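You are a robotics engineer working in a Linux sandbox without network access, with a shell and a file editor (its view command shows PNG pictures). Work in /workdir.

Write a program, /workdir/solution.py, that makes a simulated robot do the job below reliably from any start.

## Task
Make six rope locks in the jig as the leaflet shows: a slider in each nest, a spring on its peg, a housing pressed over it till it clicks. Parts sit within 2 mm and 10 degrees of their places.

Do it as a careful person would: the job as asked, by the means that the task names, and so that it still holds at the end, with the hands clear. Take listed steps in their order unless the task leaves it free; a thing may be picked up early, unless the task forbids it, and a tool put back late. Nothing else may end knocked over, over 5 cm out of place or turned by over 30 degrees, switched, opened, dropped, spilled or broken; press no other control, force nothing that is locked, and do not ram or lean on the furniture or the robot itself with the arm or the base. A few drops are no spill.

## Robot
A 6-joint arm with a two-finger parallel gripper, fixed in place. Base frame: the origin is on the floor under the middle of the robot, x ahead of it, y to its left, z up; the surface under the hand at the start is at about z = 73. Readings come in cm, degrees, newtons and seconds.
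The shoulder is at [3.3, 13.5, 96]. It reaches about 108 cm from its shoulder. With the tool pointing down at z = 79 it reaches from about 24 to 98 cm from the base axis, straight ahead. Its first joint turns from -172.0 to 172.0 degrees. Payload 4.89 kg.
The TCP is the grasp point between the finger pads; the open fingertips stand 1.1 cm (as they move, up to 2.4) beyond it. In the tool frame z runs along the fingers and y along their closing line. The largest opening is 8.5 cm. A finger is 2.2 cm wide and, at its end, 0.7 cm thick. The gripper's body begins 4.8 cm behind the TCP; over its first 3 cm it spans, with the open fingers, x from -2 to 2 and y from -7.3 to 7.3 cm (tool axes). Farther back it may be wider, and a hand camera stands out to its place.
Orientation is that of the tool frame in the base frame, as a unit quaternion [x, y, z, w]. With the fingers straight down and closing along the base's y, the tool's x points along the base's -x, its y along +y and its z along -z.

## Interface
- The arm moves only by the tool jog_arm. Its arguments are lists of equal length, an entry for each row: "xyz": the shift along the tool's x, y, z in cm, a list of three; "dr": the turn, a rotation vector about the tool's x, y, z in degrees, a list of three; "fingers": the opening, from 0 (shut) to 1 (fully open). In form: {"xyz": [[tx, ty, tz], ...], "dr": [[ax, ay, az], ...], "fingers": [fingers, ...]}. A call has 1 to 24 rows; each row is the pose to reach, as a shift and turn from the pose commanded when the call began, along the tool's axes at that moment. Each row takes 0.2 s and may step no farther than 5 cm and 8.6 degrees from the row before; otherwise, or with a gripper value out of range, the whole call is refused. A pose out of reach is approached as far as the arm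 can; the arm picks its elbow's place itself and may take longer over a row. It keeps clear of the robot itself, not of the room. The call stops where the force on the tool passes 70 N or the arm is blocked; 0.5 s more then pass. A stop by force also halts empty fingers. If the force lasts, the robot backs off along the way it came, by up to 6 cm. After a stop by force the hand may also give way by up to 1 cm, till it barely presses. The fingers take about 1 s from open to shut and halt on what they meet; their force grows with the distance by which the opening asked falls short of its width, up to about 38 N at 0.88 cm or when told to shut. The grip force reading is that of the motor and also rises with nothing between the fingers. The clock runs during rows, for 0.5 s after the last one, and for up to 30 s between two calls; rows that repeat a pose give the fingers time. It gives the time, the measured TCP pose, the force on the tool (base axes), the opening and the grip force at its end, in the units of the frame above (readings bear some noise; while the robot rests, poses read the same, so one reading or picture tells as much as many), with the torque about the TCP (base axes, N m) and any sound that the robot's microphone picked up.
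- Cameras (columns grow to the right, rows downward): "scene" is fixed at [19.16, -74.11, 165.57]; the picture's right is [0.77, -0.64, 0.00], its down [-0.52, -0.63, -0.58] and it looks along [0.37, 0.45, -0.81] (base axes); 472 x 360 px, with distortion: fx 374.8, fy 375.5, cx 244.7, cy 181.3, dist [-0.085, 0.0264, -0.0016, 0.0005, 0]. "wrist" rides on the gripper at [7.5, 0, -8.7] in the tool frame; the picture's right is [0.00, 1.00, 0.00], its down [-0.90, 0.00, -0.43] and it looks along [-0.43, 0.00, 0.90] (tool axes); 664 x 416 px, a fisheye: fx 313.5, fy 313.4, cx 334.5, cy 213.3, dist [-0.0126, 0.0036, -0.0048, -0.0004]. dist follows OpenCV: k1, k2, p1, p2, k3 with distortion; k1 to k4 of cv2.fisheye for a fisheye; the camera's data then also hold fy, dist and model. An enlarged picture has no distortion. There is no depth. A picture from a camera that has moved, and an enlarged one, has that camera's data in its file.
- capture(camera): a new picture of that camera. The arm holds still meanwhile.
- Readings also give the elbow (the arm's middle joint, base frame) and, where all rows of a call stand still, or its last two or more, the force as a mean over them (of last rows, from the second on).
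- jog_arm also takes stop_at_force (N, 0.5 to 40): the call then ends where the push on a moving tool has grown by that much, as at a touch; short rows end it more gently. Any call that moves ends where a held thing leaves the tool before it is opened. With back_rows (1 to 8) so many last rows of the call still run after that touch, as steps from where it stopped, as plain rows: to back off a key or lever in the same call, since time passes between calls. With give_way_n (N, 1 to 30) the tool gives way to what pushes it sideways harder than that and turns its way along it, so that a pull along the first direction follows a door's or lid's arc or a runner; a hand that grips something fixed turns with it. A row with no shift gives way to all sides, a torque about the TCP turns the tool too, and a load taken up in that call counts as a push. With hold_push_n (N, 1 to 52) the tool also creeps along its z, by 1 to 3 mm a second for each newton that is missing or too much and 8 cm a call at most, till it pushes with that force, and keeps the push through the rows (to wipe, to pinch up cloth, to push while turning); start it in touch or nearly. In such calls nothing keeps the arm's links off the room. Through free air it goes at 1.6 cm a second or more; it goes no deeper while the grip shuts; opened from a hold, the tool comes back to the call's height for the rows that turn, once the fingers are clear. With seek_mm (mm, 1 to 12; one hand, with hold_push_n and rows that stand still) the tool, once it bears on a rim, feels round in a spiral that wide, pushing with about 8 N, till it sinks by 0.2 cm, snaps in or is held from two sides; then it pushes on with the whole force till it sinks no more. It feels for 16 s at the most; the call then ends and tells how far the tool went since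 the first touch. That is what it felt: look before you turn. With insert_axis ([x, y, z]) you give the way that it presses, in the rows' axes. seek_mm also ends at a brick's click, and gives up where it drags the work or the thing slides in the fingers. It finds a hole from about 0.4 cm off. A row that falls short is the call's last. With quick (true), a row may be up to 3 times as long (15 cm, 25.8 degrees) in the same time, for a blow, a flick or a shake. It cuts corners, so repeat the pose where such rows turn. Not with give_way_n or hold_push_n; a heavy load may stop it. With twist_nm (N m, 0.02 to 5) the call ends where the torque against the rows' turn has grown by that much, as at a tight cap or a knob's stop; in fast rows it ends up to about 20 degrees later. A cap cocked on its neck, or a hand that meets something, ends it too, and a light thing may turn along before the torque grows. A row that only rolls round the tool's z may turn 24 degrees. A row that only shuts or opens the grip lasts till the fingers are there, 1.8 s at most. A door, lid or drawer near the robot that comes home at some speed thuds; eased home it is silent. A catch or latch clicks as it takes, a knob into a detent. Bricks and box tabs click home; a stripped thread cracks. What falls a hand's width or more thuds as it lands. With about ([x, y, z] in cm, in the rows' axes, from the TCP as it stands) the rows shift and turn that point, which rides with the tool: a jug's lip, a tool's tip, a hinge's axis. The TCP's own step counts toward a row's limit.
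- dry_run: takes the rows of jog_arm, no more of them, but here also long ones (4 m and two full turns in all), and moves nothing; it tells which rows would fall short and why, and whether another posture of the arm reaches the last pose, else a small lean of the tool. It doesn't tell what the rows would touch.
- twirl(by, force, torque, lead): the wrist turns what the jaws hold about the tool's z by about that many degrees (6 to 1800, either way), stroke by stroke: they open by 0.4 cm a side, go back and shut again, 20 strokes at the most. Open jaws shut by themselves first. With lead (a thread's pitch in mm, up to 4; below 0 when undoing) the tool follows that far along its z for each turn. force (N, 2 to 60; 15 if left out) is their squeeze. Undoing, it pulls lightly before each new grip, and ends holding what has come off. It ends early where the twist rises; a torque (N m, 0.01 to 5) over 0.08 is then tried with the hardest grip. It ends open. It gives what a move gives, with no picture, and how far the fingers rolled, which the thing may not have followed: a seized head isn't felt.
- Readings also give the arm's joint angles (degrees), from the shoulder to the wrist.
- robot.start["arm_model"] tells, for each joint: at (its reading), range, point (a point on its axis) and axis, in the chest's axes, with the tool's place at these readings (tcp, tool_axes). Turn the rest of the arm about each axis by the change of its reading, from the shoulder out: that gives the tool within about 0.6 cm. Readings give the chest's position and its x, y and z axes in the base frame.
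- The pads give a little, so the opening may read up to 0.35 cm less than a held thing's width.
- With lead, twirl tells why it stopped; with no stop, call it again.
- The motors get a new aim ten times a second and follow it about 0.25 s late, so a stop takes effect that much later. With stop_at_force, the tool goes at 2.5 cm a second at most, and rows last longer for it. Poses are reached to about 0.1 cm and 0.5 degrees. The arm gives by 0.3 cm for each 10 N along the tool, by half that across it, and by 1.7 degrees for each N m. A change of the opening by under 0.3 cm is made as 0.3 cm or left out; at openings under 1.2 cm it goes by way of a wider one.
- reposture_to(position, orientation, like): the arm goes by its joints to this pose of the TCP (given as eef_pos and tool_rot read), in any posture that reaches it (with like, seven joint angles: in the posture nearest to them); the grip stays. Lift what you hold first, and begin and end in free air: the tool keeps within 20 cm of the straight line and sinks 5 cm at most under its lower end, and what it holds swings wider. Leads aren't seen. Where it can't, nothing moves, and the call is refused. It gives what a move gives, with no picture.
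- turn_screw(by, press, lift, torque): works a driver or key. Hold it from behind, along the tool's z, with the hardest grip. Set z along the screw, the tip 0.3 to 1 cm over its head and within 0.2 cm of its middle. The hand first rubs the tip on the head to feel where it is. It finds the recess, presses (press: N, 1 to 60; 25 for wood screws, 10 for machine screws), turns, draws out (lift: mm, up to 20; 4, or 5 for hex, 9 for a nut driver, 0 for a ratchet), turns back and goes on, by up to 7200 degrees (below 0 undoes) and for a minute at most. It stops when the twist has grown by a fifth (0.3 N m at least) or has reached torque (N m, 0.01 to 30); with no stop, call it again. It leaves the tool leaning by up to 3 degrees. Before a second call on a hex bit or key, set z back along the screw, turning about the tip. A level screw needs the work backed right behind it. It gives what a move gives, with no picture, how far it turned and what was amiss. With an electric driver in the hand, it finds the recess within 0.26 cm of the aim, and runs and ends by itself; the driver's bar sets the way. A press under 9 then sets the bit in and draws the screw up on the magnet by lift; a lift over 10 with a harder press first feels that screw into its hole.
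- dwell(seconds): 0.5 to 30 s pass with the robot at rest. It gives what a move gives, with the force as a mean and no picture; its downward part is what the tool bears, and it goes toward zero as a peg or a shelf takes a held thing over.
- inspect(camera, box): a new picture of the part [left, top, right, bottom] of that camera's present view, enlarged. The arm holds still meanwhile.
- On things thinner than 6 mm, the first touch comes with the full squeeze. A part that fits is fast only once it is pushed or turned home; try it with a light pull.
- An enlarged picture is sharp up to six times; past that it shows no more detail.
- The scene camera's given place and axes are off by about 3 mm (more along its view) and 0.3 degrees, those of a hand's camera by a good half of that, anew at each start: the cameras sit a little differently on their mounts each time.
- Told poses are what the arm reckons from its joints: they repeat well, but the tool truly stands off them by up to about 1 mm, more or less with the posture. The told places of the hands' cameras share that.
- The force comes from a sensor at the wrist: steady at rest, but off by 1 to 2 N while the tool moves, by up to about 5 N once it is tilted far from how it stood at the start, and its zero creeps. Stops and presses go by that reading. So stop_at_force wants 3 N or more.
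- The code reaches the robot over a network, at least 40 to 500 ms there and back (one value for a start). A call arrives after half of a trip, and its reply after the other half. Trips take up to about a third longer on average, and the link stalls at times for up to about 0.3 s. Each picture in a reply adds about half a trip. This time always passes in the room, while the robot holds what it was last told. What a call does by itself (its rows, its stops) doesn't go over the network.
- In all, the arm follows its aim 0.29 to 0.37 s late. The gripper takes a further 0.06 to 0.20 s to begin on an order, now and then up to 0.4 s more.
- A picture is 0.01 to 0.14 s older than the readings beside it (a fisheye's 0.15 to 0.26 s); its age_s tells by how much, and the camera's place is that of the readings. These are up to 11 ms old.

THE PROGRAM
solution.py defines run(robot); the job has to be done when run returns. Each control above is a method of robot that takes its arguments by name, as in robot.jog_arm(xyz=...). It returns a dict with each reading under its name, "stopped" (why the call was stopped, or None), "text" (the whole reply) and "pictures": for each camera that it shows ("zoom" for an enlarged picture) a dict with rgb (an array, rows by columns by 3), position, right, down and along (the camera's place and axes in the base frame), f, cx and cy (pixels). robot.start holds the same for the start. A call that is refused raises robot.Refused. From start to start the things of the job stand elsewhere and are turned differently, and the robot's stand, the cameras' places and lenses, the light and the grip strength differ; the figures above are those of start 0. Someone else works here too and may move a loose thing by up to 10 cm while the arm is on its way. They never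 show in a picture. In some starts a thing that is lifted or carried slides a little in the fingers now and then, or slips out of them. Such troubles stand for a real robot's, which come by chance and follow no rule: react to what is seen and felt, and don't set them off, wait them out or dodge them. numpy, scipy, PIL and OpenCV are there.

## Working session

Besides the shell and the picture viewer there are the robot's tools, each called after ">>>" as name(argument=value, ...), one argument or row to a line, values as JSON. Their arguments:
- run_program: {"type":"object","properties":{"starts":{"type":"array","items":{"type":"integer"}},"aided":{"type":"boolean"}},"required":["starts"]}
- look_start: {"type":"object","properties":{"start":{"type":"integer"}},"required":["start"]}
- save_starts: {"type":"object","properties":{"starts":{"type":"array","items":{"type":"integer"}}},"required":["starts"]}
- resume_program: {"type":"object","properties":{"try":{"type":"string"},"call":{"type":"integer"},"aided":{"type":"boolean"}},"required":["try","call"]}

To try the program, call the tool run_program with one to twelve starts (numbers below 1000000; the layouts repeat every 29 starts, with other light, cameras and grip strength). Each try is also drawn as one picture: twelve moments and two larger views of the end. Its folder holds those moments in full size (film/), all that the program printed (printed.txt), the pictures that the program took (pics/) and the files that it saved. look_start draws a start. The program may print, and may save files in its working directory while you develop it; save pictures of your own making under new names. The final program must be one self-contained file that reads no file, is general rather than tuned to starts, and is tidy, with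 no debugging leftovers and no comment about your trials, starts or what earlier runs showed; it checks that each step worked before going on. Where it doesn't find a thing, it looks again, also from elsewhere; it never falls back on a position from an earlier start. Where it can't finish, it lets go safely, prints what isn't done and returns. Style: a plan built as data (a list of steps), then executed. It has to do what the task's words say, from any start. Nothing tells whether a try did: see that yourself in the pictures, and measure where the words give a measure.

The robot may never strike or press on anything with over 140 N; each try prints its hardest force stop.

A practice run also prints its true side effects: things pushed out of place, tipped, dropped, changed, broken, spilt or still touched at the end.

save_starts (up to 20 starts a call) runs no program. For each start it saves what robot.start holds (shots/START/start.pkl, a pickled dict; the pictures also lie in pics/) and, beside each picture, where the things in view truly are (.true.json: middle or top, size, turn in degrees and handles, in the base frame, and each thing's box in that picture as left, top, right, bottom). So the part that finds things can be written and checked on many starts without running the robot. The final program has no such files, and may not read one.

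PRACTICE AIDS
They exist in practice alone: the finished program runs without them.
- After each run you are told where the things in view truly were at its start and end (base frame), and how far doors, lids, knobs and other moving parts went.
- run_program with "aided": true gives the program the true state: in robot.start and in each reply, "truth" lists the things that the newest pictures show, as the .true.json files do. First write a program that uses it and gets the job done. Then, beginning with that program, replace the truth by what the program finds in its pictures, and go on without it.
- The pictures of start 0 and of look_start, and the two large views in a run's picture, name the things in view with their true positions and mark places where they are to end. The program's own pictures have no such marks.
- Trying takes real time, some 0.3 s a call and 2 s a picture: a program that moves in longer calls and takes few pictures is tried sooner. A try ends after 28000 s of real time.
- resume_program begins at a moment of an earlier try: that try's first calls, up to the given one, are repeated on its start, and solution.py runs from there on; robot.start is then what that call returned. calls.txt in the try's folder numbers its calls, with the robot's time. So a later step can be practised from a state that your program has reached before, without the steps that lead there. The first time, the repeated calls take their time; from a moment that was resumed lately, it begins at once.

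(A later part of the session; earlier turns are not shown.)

View /workdir/dev/o.png

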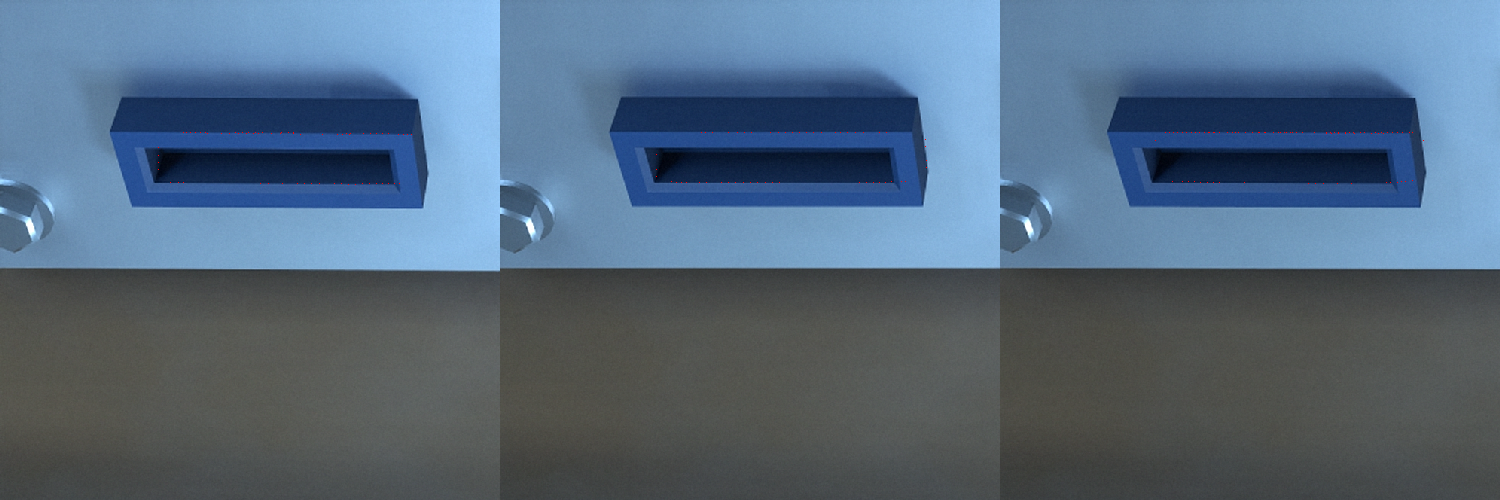

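```bash
cd /workdir && cat src/00_head.py src/10_shapes.py
```

```text
"""Assemble six rope locks in the jig: sliders first, then springs, then housings.

Things are found by fitting outline models to pictures of the hand's camera. A part that
lies flat, leans or stands far off is first set down upright on a free spot of the table.
Lengths are in cm, angles in degrees, poses are 4 x 4 matrices in the base frame.
A part's own frame has x along its length, y up as it sits in the jig, z through its faces.
"""
import itertools
from dataclasses import dataclass
from functools import cached_property, lru_cache
from typing import Callable

import cv2
import numpy as np
from scipy.spatial.transform import Rotation

TABLE_GUESS = 73.0
UP = np.array([0.0, 0.0, 1.0])


class Setback(Exception):
    """An action did not work out; the step may be tried again."""


class Impasse(Setback):
    """A setback that trying again at once will not mend."""


# ---------------------------------------------------------------- poses

def unit(v):
    v = np.asarray(v, float)
    return v / np.maximum(np.linalg.norm(v, axis=-1, keepdims=True), 1e-12)


def frame(axes=np.eye(3), origin=(0, 0, 0)):
    pose = np.eye(4)
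    pose[:3, :3], pose[:3, 3] = axes, origin
    return pose


def shift(x=0.0, y=0.0, z=0.0):
    return frame(origin=(x, y, z))


def turn(axis, degrees):
    axis = np.eye(3)["xyz".index(axis)] if isinstance(axis, str) else unit(axis)
    return frame(cv2.Rodrigues(axis * np.radians(degrees))[0])


def inverse(pose):
    return frame(pose[:3, :3].T, -pose[:3, :3].T @ pose[:3, 3])


def place(pose, points):
    return np.asarray(points, float) @ pose[:3, :3].T + pose[:3, 3]


def nudged(pose, step):
    """The pose shifted by step[:3] and turned by the rotation vector step[3:] about its origin."""
    return frame(cv2.Rodrigues(np.asarray(step[3:], float))[0] @ pose[:3, :3], pose[:3, 3] + step[:3])


def raised(pose, height):
    return shift(z=height) @ pose


def angle_between(a, b):
    return np.degrees(np.arccos(np.clip(unit(a) @ unit(b), -1, 1)))


def heading(v):
    return np.degrees(np.arctan2(v[1], v[0]))


def level(degrees):
    return np.array([np.cos(np.radians(degrees)), np.sin(np.radians(degrees)), 0.0])


def wrapped(degrees):
    return (degrees + 180) % 360 - 180


def gap(a, b):
    """Distance and angle between two poses."""
    cosine = (np.trace(a[:3, :3].T @ b[:3, :3]) - 1) / 2
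    return np.linalg.norm(a[:3, 3] - b[:3, 3]), np.degrees(np.arccos(np.clip(cosine, -1, 1)))


def same_pose(a, b, distance, angle):
    return all(np.less(gap(a, b), (distance, angle)))


def blend(a, b, share):
    rotvec = Rotation.from_matrix(b[:3, :3] @ a[:3, :3].T).as_rotvec()
    return nudged(a, share * np.r_[b[:3, 3] - a[:3, 3], rotvec])


def apart(a, b):
    """Horizontal distance between two poses."""
    return np.linalg.norm(a[:2, 3] - b[:2, 3])


STANDING = turn("x", 90)


# ---------------------------------------------------------------- shapes

def arc(centre, radii, start, stop, power=2.0):
    angles = np.radians(np.linspace(start, stop, 40))
    c, s = np.cos(angles), np.sin(angles)
    return centre + np.c_[np.sign(c) * abs(c) ** (2 / power), np.sign(s) * abs(s) ** (2 / power)] * radii


def mirrored(right_half):
    return np.vstack([right_half, right_half[::-1] * [-1, 1]])


def rectangle(x, y, length, width):
    return np.array([[1, -1], [1, 1], [-1, 1], [-1, -1]]) * [length / 2, width / 2] + [x, y]


def circle(x, y, radius):
    return arc([x, y], radius, 0, 351)


BOX_SIDES = np.array([[k, (k + 1) % 4, k + 4, (k + 1) % 4 + 4] for k in range(4)])


def corner_posts(corners, wall):
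    """For a box with walls that thick, the outer and the inner edge of each of its four corners."""
    outer = corners.reshape(2, 4, 3)
    inner = outer + wall * sum(unit(np.roll(outer, step, 1) - outer) for step in (1, -1))
    return np.concatenate([outer, inner]).swapaxes(0, 1)


class Slab:
    """An outline with holes, all counter-clockwise, drawn out along z from low to high.

    Besides its silhouette, pictures show its upright `creases` and, if it is `bevelled`, the whole rim of its top.
    """
    CELL = 0.02

    def __init__(self, outline, low, high, holes=(), rounding=0.0, spacing=0.1, creases=(), bevelled=False):
        self.outline, self.holes, self.creases, self.bevelled = outline, holes, np.reshape(creases, (-1, 2)), bevelled
        self.low, self.high, self.rounding, self.spacing = low, high, rounding, spacing
        rims = [self._sample(loop) for loop in [outline] + [hole[::-1] for hole in holes]]
        self.rim, self.normal = (np.vstack([rim[k] for rim in rims]) for k in (0, 1))
        starts = np.cumsum([0] + [len(rim[0]) for rim in rims])
        self.following = np.concatenate([np.roll(np.arange(a, b), -1) for a, b in zip(starts, starts[1:])])
        self.in_hole = np.arange(len(self.rim)) >= starts[1]
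        self.corner = outline.min(0) - 0.1
        self.solid = np.zeros(np.ceil((outline.max(0) + 0.1 - self.corner) / self.CELL).astype(int)[::-1], np.uint8)
        for loop, value in [(outline, 1)] + [(hole, 0) for hole in holes]:
            cv2.fillPoly(self.solid, [np.round((loop - self.corner) / self.CELL).astype(np.int32)], value)
        self.solid = cv2.erode(self.solid, np.ones((5, 5), np.uint8))

    def _sample(self, loop):
        closed = np.vstack([loop, loop[:1]])
        run = np.r_[0, np.cumsum(np.linalg.norm(np.diff(closed, axis=0), axis=1))]
        count = int(run[-1] / self.spacing)
        stations = (np.arange(count) + 0.5) * run[-1] / count

        def at(s):
            return np.c_[np.interp(s % run[-1], run, closed[:, 0]), np.interp(s % run[-1], run, closed[:, 1])]
        tangent = unit(at(stations + 0.03) - at(stations - 0.03))
        return at(stations), np.c_[tangent[:, 1], -tangent[:, 0]]

    def _hidden(self, points, eye):
        rays = unit(eye - points)
        faces = np.where(rays[:, 2] > 0, self.high - self.rounding, self.low + self.rounding)
        to_face = (faces - points[:, 2]) / (rays[:, 2] + 1e-9)
        depth = np.clip(to_face, 0, 3.0)[:, None, None] * np.linspace(0.12, 1, 8)[:, None]
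        cells = ((points[:, None, :2] + depth * rays[:, None, :2] - self.corner) / self.CELL).astype(int)
        cells = np.clip(cells, 0, np.array(self.solid.shape[::-1]) - 1)
        return self.solid[cells[..., 1], cells[..., 0]].any(1) & (to_face > 0.01)

    def edges(self, eye):
        """Silhouette points seen from the eye and, for each, the direction away from the material."""
        r, count = self.rounding, len(self.rim)
        core = np.c_[self.rim - r * self.normal, np.zeros(count)]
        normal = np.c_[self.normal, np.zeros(count)]
        tangent = np.c_[-normal[:, 1], normal[:, 0], np.zeros(count)]
        wall_seen = np.sum(normal * (eye - core), 1) > 0
        points, tangents, away = [], [], []
        for side, z in ((1, self.high - r), (-1, self.low + r)):
            chosen = (wall_seen != (side * (eye[2] - z) > 0)) | (self.bevelled and side > 0)
            points.append(core[chosen] + z * UP)
            tangents.append(tangent[chosen])
            away.append(normal[chosen] + side * UP)
        turning = np.flatnonzero(wall_seen != wall_seen[self.following])
        smooth = np.sum(normal[turning] * normal[self.following[turning]], 1) > 0.9
        turning = turning[smooth & ~self.in_hole[turning]]
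        for z in np.arange(self.low + r + 0.05, self.high - r, self.spacing):
            points.append(core[turning] + z * UP)
            tangents.append(np.tile(UP, (len(turning), 1)))
            away.append(normal[turning])
            outward = unit(np.c_[-np.sign(self.creases[:, 0]), np.sign(self.creases[:, 1]), 0 * self.creases[:, 0]])
            points.append(np.c_[self.creases, np.full(len(outward), z)] - r * outward)
            tangents.append(np.tile(UP, (len(outward), 1)))
            away.append(outward)
        points, tangents, away = np.vstack(points), np.vstack(tangents), np.vstack(away)
        across = unit(np.cross(tangents, eye - points))
        across *= np.sign(np.sum(across * away, 1))[:, None]
        points = points + r * across
        length = np.linalg.norm(np.cross(tangents, unit(eye - points)), axis=1)
        shown = ~self._hidden(points, eye) & (length > 0.4)
        return points[shown], across[shown]

    def corners(self):
        return np.vstack([np.c_[self.outline, np.full(len(self.outline), z)] for z in (self.low, self.high)])

    def cloud(self):
        """Points all over the faces and the outer wall."""
        face = np.argwhere(self.solid[::5, ::5])[:, ::-1] * 5 * self.CELL + self.corner
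        wall = self.rim[~self.in_hole]
        layers = np.linspace(self.low, self.high, int((self.high - self.low) / 0.1) + 2)
        return np.vstack([np.c_[face, np.full(len(face), z)] for z in (self.low, self.high)]
                         + [np.c_[wall, np.full(len(wall), z)] for z in layers])


class Shape:
    """A thing made of slabs: those in `seen` are fitted to pictures, all of them are obstacles."""

    def __init__(self, name, seen, unseen=(), axes=np.eye(4)):
        self.name, self.seen, self.slabs, self.axes = name, list(seen), list(seen) + list(unseen), axes
        self.hull = place(axes, np.vstack([slab.corners() for slab in self.slabs]))
        self.cloud = place(axes, np.vstack([slab.cloud() for slab in self.slabs]))
        self.half = self.hull.max(0)

    def edges(self, eye):
        found = [slab.edges(eye @ self.axes[:3, :3]) for slab in self.seen]
        return (place(self.axes, np.vstack([f[k] for f in found])) for k in (0, 1))

    def bottom(self, pose):
        return place(pose, self.hull)[:, 2].min()


def frames_on_board(spots, outer, inner, low, high):
    return [Slab(rectangle(x, y, *outer), low, high, [rectangle(x, y, *inner)], spacing=0.15) for x, y in spots]


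def rack(name, outer, inner):
    spots = itertools.product((-3.1, 3.1), (-5.6, 0, 5.6))
    board = Slab(rectangle(0, 0, 13.2, 16.4), 0, 1.2, spacing=0.3, bevelled=True)
    return Shape(name, [board] + frames_on_board(spots, outer, inner, 1.2, 1.8))


SLOT_FLOOR = 0.11
SLIDER = Shape("slider", [Slab(
    mirrored(np.vstack([arc([0.9, -0.4], 0.9, -90, 0), arc([0.69, 0.19], 1.11, 0, 90),
                        [[0.365, 1.3], [0.365, SLOT_FLOOR]]])),
    -0.33, 0.33, [circle(x, 0.05, 0.395) for x in (-0.96, 0.96)], rounding=0.05,
    creases=[(-0.38, 1.285), (0.38, 1.285)])])
HOUSING = Shape("housing", [Slab(
    mirrored(np.vstack([np.maximum(arc([0, -0.02], [2.1, 1.45], -90, 0, 2.7), [0, -1.42]),
                        arc([0, -0.02], [2.1, 1.44], 0, 90, 2.7)])),
    -0.555, 0.555, [circle(x, -0.395, 0.393) for x in (-0.96, 0.96)]
    + [rectangle(x, -0.325, 0.17, 0.79) for x in (-0.3, 0.3)], rounding=0.07)])
SPRING = Shape("spring", [Slab(circle(0, 0, 0.3), -1.05, 1.05)], axes=turn("x", -90))

PLATE, NEST_TOP, NEST_ROOM = 1.0, 1.8, (2.1, 0.6)
NESTS = [(x, y) for y in (2.8, -2.8) for x in (6.4, 0.0, -6.4)]
BOLTS = list(itertools.product((-11.05, 11.05), (-4.45, 4.45)))
NEST_WALLS = Shape("nests", [Slab(rectangle(x, y, 4.49, 1.53), PLATE, NEST_TOP) for x, y in NESTS])
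NEST = Shape("nest", [Slab(rectangle(0, 0, 4.49, 1.53), PLATE, NEST_TOP)])
JIG = Shape("jig", NEST_WALLS.seen + [Slab(rectangle(0, 0, 24.65, 11.65), 0, PLATE, spacing=0.2)],
            [Slab(circle(x, y, 0.66), PLATE, PLATE + 0.6) for x, y in BOLTS])
RACKS = [rack("housing rack", (5.0, 1.9), (4.35, 1.27)), rack("slider rack", (4.4, 1.4), (3.75, 0.76))]
PEG_BAR = Shape("peg bar", [Slab(rectangle(0, 0, 4.8, 20.4), 0, 1.2, spacing=0.3, bevelled=True)],
                [Slab(circle(0, y, 0.16), 1.2, 1.9) for y in np.arange(-2.5, 3) * 3.26])

LEAFLET = Shape("leaflet", [Slab(rectangle(0, 14.85, 42, 29.7), -0.3, 0, spacing=0.4)], axes=turn("x", 63.3))
LETTERING = np.c_[rectangle(0, -5.0, 7.4, 0.9), np.full(4, PLATE)]
```

```bash
cd /workdir && cat src/20_vision.py
```

```text
# ---------------------------------------------------------------- pictures

BLANK, OPEN, EDGED = range(3)


def camera_pose(picture):
    axes = np.column_stack([picture[k] for k in ("right", "down", "along")])
    u, _, vt = np.linalg.svd(axes)
    return frame(u @ vt, picture["position"])


def sample(image, pixels):
    pixels = np.ascontiguousarray(pixels, np.float32)
    values = cv2.remap(image, pixels.reshape(len(pixels), -1, 2), None, cv2.INTER_LINEAR,
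                       borderMode=cv2.BORDER_REPLICATE)
    return values.reshape(pixels.shape[:-1] + image.shape[2:])


class View:
    """An enlarged picture with its camera; `free` is 0 where the hand hides the room."""

    def __init__(self, picture, correction, blinds=()):
        self.told = camera_pose(picture)
        self.pose = self.told @ correction
        self.focal, self.centre = picture["f"], np.array([picture["cx"], picture["cy"]])
        self.image = cv2.GaussianBlur(picture["rgb"].astype(np.float32), (0, 0), 0.8)
        self.free = np.ones(self.image.shape[:2], np.uint8)
        self.free[:3], self.free[-3:], self.free[:, :3], self.free[:, -3:] = 0, 0, 0, 0
        for corners in blinds:
            self.paint(self.free, corners, 0)

    @property
    def eye(self):
        return self.pose[:3, 3]

    def project(self, points):
        local = (np.asarray(points) - self.eye) @ self.pose[:3, :3]
        return self.centre + self.focal * local[..., :2] / np.maximum(local[..., 2:], 0.5)

    def cast(self, pixels, height):
        """The points at that height which the pixels show."""
        pixels = np.asarray(pixels, float)
        rays = np.concatenate([(pixels - self.centre) / self.focal, np.ones_like(pixels[..., :1])], -1)
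        rays = rays @ self.pose[:3, :3].T
        return self.eye + rays * (height - self.eye[2]) / np.minimum(rays[..., 2:], -0.1)

    def scale(self, point):
        """Pixels for each cm at that point."""
        return self.focal / max((point - self.eye) @ self.pose[:3, 2], 1.0)

    def paint(self, mask, points, value, grow=0):
        """Fill the outline of the convex body of these points, as far as it lies before the camera."""
        depth = (points - self.eye) @ self.pose[:3, 2] - 2.0
        before, behind = depth > 0, depth <= 0
        if not before.any():
            return
        share = (depth[before, None] / (depth[before, None] - depth[behind]))[..., None]
        cuts = points[before, None] * (1 - share) + points[behind] * share
        points = np.vstack([points[before], cuts.reshape(-1, 3)])
        hull = cv2.convexHull(np.round(self.project(points)).astype(np.int32))
        cv2.fillConvexPoly(mask, hull, value)
        if grow >= 1:
            cv2.polylines(mask, [hull], True, value, int(2 * grow))

    def shows(self, points, mask=None):
        pixels = np.clip(np.round(self.project(points)).astype(int), 0, np.array(self.free.shape[::-1]) - 1)
        return (self.free if mask is None else mask)[pixels[..., 1], pixels[..., 0]] > 0

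    @cached_property
    def typical_scale(self):
        return self.scale(self.cast(np.array(self.free.shape[::-1]) / 2, TABLE_GUESS + 1))

    def _slopes(self):
        shade = np.log(self.image.mean(2) + 20)
        return [cv2.Sobel(shade, cv2.CV_32F, *way, scale=1 / 8) for way in ((1, 0), (0, 1))]

    @cached_property
    def busy(self):
        """From 0 where the picture is plain to 1 at edges and fine texture."""
        slope = np.hypot(*self._slopes())
        floor = 2 * float(np.median(slope))
        return cv2.dilate(np.clip((slope - floor) / max(0.02, 1.5 * floor), 0, 1), np.ones((3, 3)))

    @cached_property
    def glitter(self):
        """High where the picture is busy and also shows something slim and brighter than its ground."""
        shade, shrink = np.log(self.image + 20), min(1.0, 24 / self.typical_scale)
        small = cv2.resize(shade, None, fx=shrink, fy=shrink, interpolation=cv2.INTER_AREA)
        disc = cv2.getStructuringElement(cv2.MORPH_ELLIPSE, (int(0.95 * shrink * self.typical_scale) | 1,) * 2)
        excess = (shade - cv2.resize(cv2.morphologyEx(small, cv2.MORPH_OPEN, disc), shade.shape[1::-1])).max(2)
        floor = float(np.median(excess))
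        return np.minimum(self.busy, np.clip((excess - 1.5 * floor) / max(0.05, 2 * floor), 0, 1))

    @cached_property
    def tangle(self):
        """High where fine lines run in all directions, as on a spring; low along straight edges."""
        gx, gy = self._slopes()
        xx, yy, xy = (cv2.GaussianBlur(product, (0, 0), max(1.5, 0.08 * self.typical_scale))
                      for product in (gx * gx, gy * gy, gx * gy))
        spread = np.hypot((xx - yy) / 2, xy)
        weak, strong = (np.sqrt(np.maximum((xx + yy) / 2 + sign * spread, 0)) for sign in (-1, 1))
        floor = 2 * float(np.median(weak))
        return np.minimum(self.busy, np.clip((weak - 0.1 * strong - floor) / max(0.016, floor), 0, 1))

    def wire(self, mask):
        """How much each pixel of the mask looks like part of a spring."""
        return np.maximum(self.tangle * (mask != BLANK), self.glitter * (mask == OPEN))

    def outline(self, shape, pose):
        """The shape's silhouette points in the base frame, with their outward directions."""
        points, away = shape.edges(place(inverse(pose), self.eye))
        return place(pose, points), away @ pose[:3, :3].T


# ---------------------------------------------------------------- coarse search

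class EdgeMap:
    """How strongly a view shows edges of each direction, on a grid in a level plane."""
    DIRECTIONS = 8

    def __init__(self, view, height, cell, mask=None, reach=55.0):
        self.view, self.height, self.cell = view, height, cell
        rows, columns = view.free.shape
        footprint = view.cast([[0, 0], [columns, 0], [0, rows], [columns, rows]], height)[:, :2]
        middle = view.cast([columns / 2, rows / 2], height)
        self.corner = np.maximum(footprint.min(0), middle[:2] - reach)
        size = np.ceil((np.minimum(footprint.max(0), middle[:2] + reach) - self.corner) / cell).astype(int)
        x, y = np.meshgrid(*(self.corner[k] + (np.arange(2 * size[k]) - 0.5) * cell / 2 for k in (0, 1)))
        points = np.dstack([x, y, np.full_like(x, height)])
        blur = max(0.3, 0.2 * cell * view.scale(middle))
        colour = np.log(sample(cv2.GaussianBlur(view.image, (0, 0), blur), view.project(points)) + 20)
        shown = cv2.erode(view.shows(points, mask).astype(np.uint8), np.ones((3, 3), np.uint8)) > 0
        gx, gy = (cv2.Sobel(colour, cv2.CV_32F, *d, scale=1 / 8) for d in ((1, 0), (0, 1)))
        xx, yy, xy = (gx * gx).mean(2), (gy * gy).mean(2), (gx * gy).mean(2)
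        power = np.sqrt((xx - yy) ** 2 + 4 * xy ** 2) + 1e-12
        floor = np.median(np.sqrt(power[shown])) if shown.any() else 0.0
        strength = np.clip((np.sqrt(power) - 2 * floor) / max(0.03, 4 * floor), 0, 1) * shown
        self.maps = np.empty((self.DIRECTIONS, size[1], size[0]), np.float32)
        for k in range(self.DIRECTIONS):
            double = 2 * np.pi * k / self.DIRECTIONS
            agree = ((xx - yy) * np.cos(double) + 2 * xy * np.sin(double)) / power
            response = np.where(shown, strength * np.clip(2.5 * agree - 1.2, 0, 1), 0.25).astype(np.float32)
            response = cv2.dilate(response, np.ones((3, 3), np.uint8))
            self.maps[k] = cv2.resize(response, tuple(size), interpolation=cv2.INTER_AREA)
        self.maps -= 0.6 * self.maps.min(0)

    def _flat(self, points):
        eye = self.view.eye
        return (eye + (points - eye) * (self.height - eye[2]) / (points[..., 2:] - eye[2]))[..., :2]

    def match(self, shape, pose, span, most=90):
        """The best score of the shape within a level shift of `span`, and its pose there."""
        points, away = self.view.outline(shape, pose)
        stride = len(points) // most + 1
        points, away = points[::stride], away[::stride]
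        flat = self._flat(points)
        tangent = self._flat(points + 0.01 * np.cross(away, unit(self.view.eye - points))) - flat
        kinds = np.round(np.arctan2(tangent[:, 0], -tangent[:, 1]) / np.pi * self.DIRECTIONS).astype(int)
        cells = np.round((flat - self.corner) / self.cell).astype(int)
        reach = int(np.ceil(span / self.cell))
        low, high = cells.min(0) - reach, cells.max(0) + reach + 1
        window = self._window(low, high)
        patches = np.lib.stride_tricks.sliding_window_view(window, (2 * reach + 1,) * 2, axis=(1, 2))
        cells -= low + reach
        scores = patches[kinds % self.DIRECTIONS, cells[:, 1], cells[:, 0]].mean(0)
        row, column = np.unravel_index(scores.argmax(), scores.shape)
        stretch = self.cell * (self.view.eye[2] - pose[2, 3]) / (self.view.eye[2] - self.height)
        return scores[row, column], shift((column - reach) * stretch, (row - reach) * stretch) @ pose

    def _window(self, low, high):
        size = np.array(self.maps.shape[:0:-1])
        if (low >= 0).all() and (high <= size).all():
            return self.maps[:, low[1]:high[1], low[0]:high[0]]
        window = np.full((self.DIRECTIONS, *(high - low)[::-1]), 0.1, np.float32)
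        a, b = np.maximum(low, 0), np.minimum(high, size)
        if (b > a).all():
            window[:, a[1] - low[1]:b[1] - low[1], a[0] - low[0]:b[0] - low[0]] = self.maps[:, a[1]:b[1], a[0]:b[0]]
        return window


# ---------------------------------------------------------------- fine fit

@dataclass
class Contacts:
    """Silhouette points of a model beside the edges that a picture shows near them."""
    points: np.ndarray
    normals: np.ndarray
    targets: np.ndarray
    weights: np.ndarray
    share: float


def find_edges(view, shape, pose, reach, screen=None):
    """Look across the shape's silhouette, up to `reach` cm each way, for an edge in the picture."""
    points, away = view.outline(shape, pose)
    shown = view.shows(points + reach * away) & view.shows(points - reach * away)
    if screen:
        shown &= ~screen(view.eye, points)
    share = shown.mean() if len(shown) else 0.0
    if shown.sum() < 6:
        return Contacts(np.zeros((0, 3)), np.zeros((0, 2)), np.zeros((0, 2)), np.zeros(0), share)
    points, away = points[shown], away[shown]
    pixels = view.project(points)
    tangents = unit(view.project(points + 0.01 * np.cross(away, unit(view.eye - points))) - pixels)
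    normals = np.c_[tangents[:, 1], -tangents[:, 0]]
    normals *= np.sign(np.sum(normals * (view.project(points + 0.01 * away) - pixels), 1))[:, None]
    scale = view.scale(pose[:3, 3])
    half = int(max(2.5, reach * scale)) + 2
    steps, sideways = np.arange(-half, half + 1), np.array([-1, 0, 1]) * max(1.0, 0.025 * scale)
    strips = sample(view.image, pixels[:, None, None] + steps[:, None, None] * normals[:, None, None]
                    + sideways[:, None] * tangents[:, None, None])
    profile = strips.mean(2)
    slope = np.sqrt(((profile[:, 2:] - profile[:, :-2]) ** 2).mean(2)) / 2
    slant = np.sqrt(((strips[:, 1:-1, 2] - strips[:, 1:-1, 0]) ** 2).mean(2)) / (2 * sideways[2])
    contrast = np.maximum(slope - 1.5 * slant, 0) / (profile[:, 1:-1].mean(2) + 20)
    peaks = (slope[:, 1:-1] >= slope[:, :-2]) & (slope[:, 1:-1] > slope[:, 2:])
    merit = peaks * np.sqrt(contrast[:, 1:-1]) * (1 - 0.5 * (steps[2:-2] / half) ** 2)
    rows, best = np.arange(len(points)), merit.argmax(1) + 1
    before, peak, after = (slope[rows, best + k] for k in (-1, 0, 1))
    offsets = steps[best + 1] + np.clip(0.5 * (before - after) / np.minimum(before - 2 * peak + after, -1e-6), -1, 1)
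    weights = np.clip((contrast[rows, best] - 0.004) / 0.014, 0, 1) * (merit.max(1) > 0)
    return Contacts(points, normals, pixels + offsets[:, None] * normals, weights, share)


def residuals(view, contacts, origin):
    """Edge offsets in cm and their derivatives by a shift and a turn about the origin."""
    local = (contacts.points - view.eye) @ view.pose[:3, :3]
    offsets = np.sum((contacts.targets - view.project(contacts.points)) * contacts.normals, 1)
    along = -np.sum(contacts.normals * local[:, :2], 1) / local[:, 2]
    by_shift = np.c_[contacts.normals, along] @ view.pose[:3, :3].T
    return offsets * local[:, 2] / view.focal, np.c_[by_shift, np.cross(contacts.points - origin, by_shift)]


def trust(contacts, offsets, width):
    return contacts.weights / (1 + (offsets / width) ** 2) ** 2


def slack(sideways, height, lean, yaw):
    """How far a fit may stray from its first guess."""
    return np.r_[sideways, sideways, height, np.radians([lean, lean, yaw])]


@dataclass
class Fit:
    pose: np.ndarray
    score: float
    share: float

    @property
    def credit(self):
        """The score, lowered where the views show little of the thing."""
        return self.score * np.interp(self.share, [0.5, 1.0, 1.6], [0.3, 0.88, 1.0])


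def fit(views, shape, guess, prior, reaches=(0.2, 0.12, 0.06, 0.04), screen=None):
    """Refine a pose by the edges in the views; the score is the part of the silhouette that they bear out.

    The first view is the reference; each of the others may be off by a small shift of its own.
    `screen` tells which points are hidden from an eye.
    """
    play = [0.003 * np.linalg.norm(view.eye - guess[:3, 3]) for view in views[1:]]
    prior = np.diag(np.r_[prior, np.repeat(play, 3)] ** -2.0)
    step, noise = np.zeros(len(prior)), 0.04
    for reach in reaches:
        rows, shares = [], []
        for k, view in enumerate(views):
            own = np.eye(3, len(step), 3 + 3 * k) * (k > 0)
            pose = shift(*own @ step) @ nudged(guess, step[:6])
            contacts = find_edges(view, shape, pose, reach, screen)
            offsets, slopes = residuals(view, contacts, pose[:3, 3])
            rows.append((offsets, slopes @ np.eye(6, len(step)) + slopes[:, :3] @ own, contacts.weights))
            shares.append(contacts.share)
        offsets, slopes, weights = map(np.concatenate, zip(*rows))
        change = np.zeros(len(step))
        for width in (reach, 0.6 * reach, 0.4 * reach):
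            weight = weights / (1 + ((offsets - slopes @ change) / width) ** 2) ** 2 / noise ** 2
            change = np.linalg.solve(slopes.T * weight @ slopes + prior, slopes.T * weight @ offsets - prior @ step)
        step += change
    borne = weights / (1 + ((offsets - slopes @ change) / 0.035) ** 4)
    return Fit(nudged(guess, step[:6]), borne.mean() if len(borne) else 0.0, sum(shares))


def find_coil(view, pose, span, mask):
    """The spring shows as a patch of wire on a plain ground; its best place within `span` at the pose's height."""
    scale = view.scale(pose[:3, 3])
    outline = cv2.convexHull(view.project(place(pose, SPRING.hull)).astype(np.float32))[:, 0]
    rim, reach = int(0.1 * scale) + 8, int(span * scale) + 1
    corner = np.floor(outline.min(0)).astype(int) - rim
    size = np.ceil(outline.max(0)).astype(int) + rim - corner
    if not view.shows(pose[:3, 3] + [[0, 0, 0], pose[:3, 1], -pose[:3, 1]]).any():
        return Fit(pose, 0.0, 0.0)
    outside = np.ones(size[::-1], np.uint8)
    cv2.fillConvexPoly(outside, np.round((outline - corner) * 16).astype(np.int32), 0, shift=4)
    distance = cv2.distanceTransform(outside, cv2.DIST_L2, 3)
    move = np.float32([[1, 0, reach - corner[0]], [0, 1, reach - corner[1]]])
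    valid, busy = (cv2.warpAffine(image, move, tuple(size + 2 * reach)) for image in
                   (np.float32(mask != BLANK), view.wire(mask)))
    means = []
    for kernel, doubt, guess in ((distance <= 2, 0.25, 0.3), ((distance > 3) & (distance < rim - 1), 0.1, 0.5)):
        kernel = np.float32(kernel / kernel.sum())
        seen, total = (cv2.matchTemplate(image, kernel, cv2.TM_CCORR) for image in (valid, busy))
        means.append((total + doubt * guess * (1 - seen)) / (seen + doubt * (1 - seen)))
    scores = cv2.GaussianBlur(means[0] - means[1], (0, 0), 1.0)
    row, column = np.unravel_index(scores.argmax(), scores.shape)
    centre = view.cast(view.project(pose[:3, 3]) + [column - reach, row - reach], pose[2, 3])
    found = frame(pose[:3, :3], centre)
    return Fit(found, scores[row, column], view.shows(place(found, SPRING.cloud[::7])).mean())


def spot_jig(view, guess):
    """The best fit of the jig to a wide view, far round the guess."""
    edges = EdgeMap(view, TABLE_GUESS + 1.4, 0.25)
    for yaws, span in ((range(-90, 90, 2), 22), (range(-4, 5), 8)):
        guess = max((edges.match(JIG, guess @ turn("z", yaw), span, 200) for yaw in yaws), key=lambda m: m[0])[1]
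    return fit([view], JIG, guess, slack(1, 0.01, 0.1, 5), (0.5, 0.3, 0.2))


def calibrate(views, jig):
    """Fit the jig's pose and the camera's true seat on the hand to views from several sides."""
    jig, seen = shift(*jig[:3, 3]) @ turn("z", heading(jig[:3, 0])), []
    for view in views:
        view.pose = view.told
        rough = EdgeMap(view, jig[2, 3] + NEST_TOP, 0.08).match(NEST_WALLS, jig, 1.5, 300)[1]
        seen.append(fit([view], NEST_WALLS, rough, slack(1, 0.5, 0.1, 2), (0.2, 0.15, 0.1, 0.06)).pose)
    correction, step = np.eye(4), np.zeros(12)
    prior = np.diag(1 / np.r_[5, 5, 5, 0.001, 0.001, 0.2, 0.25, 0.25, 0.25, 0.004, 0.004, 0.004] ** 2)
    for reach in (None, None, 0.1, 0.06, 0.06):
        pose = nudged(jig, step[:6])
        normal, right = prior.copy(), -prior @ step
        for view, apparent in zip(views, seen):
            if reach is None:
                view.pose = view.told
                contacts = find_edges(view, NEST_WALLS, apparent, 0.06)
                contacts.points = place(pose @ inverse(apparent), contacts.points)
            view.pose = view.told @ correction
            if reach is not None:
                contacts = find_edges(view, NEST_WALLS, pose, reach)
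            offsets, by_jig = residuals(view, contacts, pose[:3, 3])
            by_eye = -residuals(view, contacts, view.eye)[1]
            slopes = np.c_[by_jig, by_eye[:, :3] @ view.pose[:3, :3], by_eye[:, 3:] @ view.pose[:3, :3]]
            weight = trust(contacts, offsets, reach or 9.0) / 0.15 ** 2
            normal += slopes.T * weight @ slopes
            right += slopes.T * weight @ offsets
        step += np.linalg.solve(normal, right)
        correction = nudged(np.eye(4), step[6:])
    for view in views:
        view.pose = view.told @ correction
    return nudged(jig, step[:6]), correction
```

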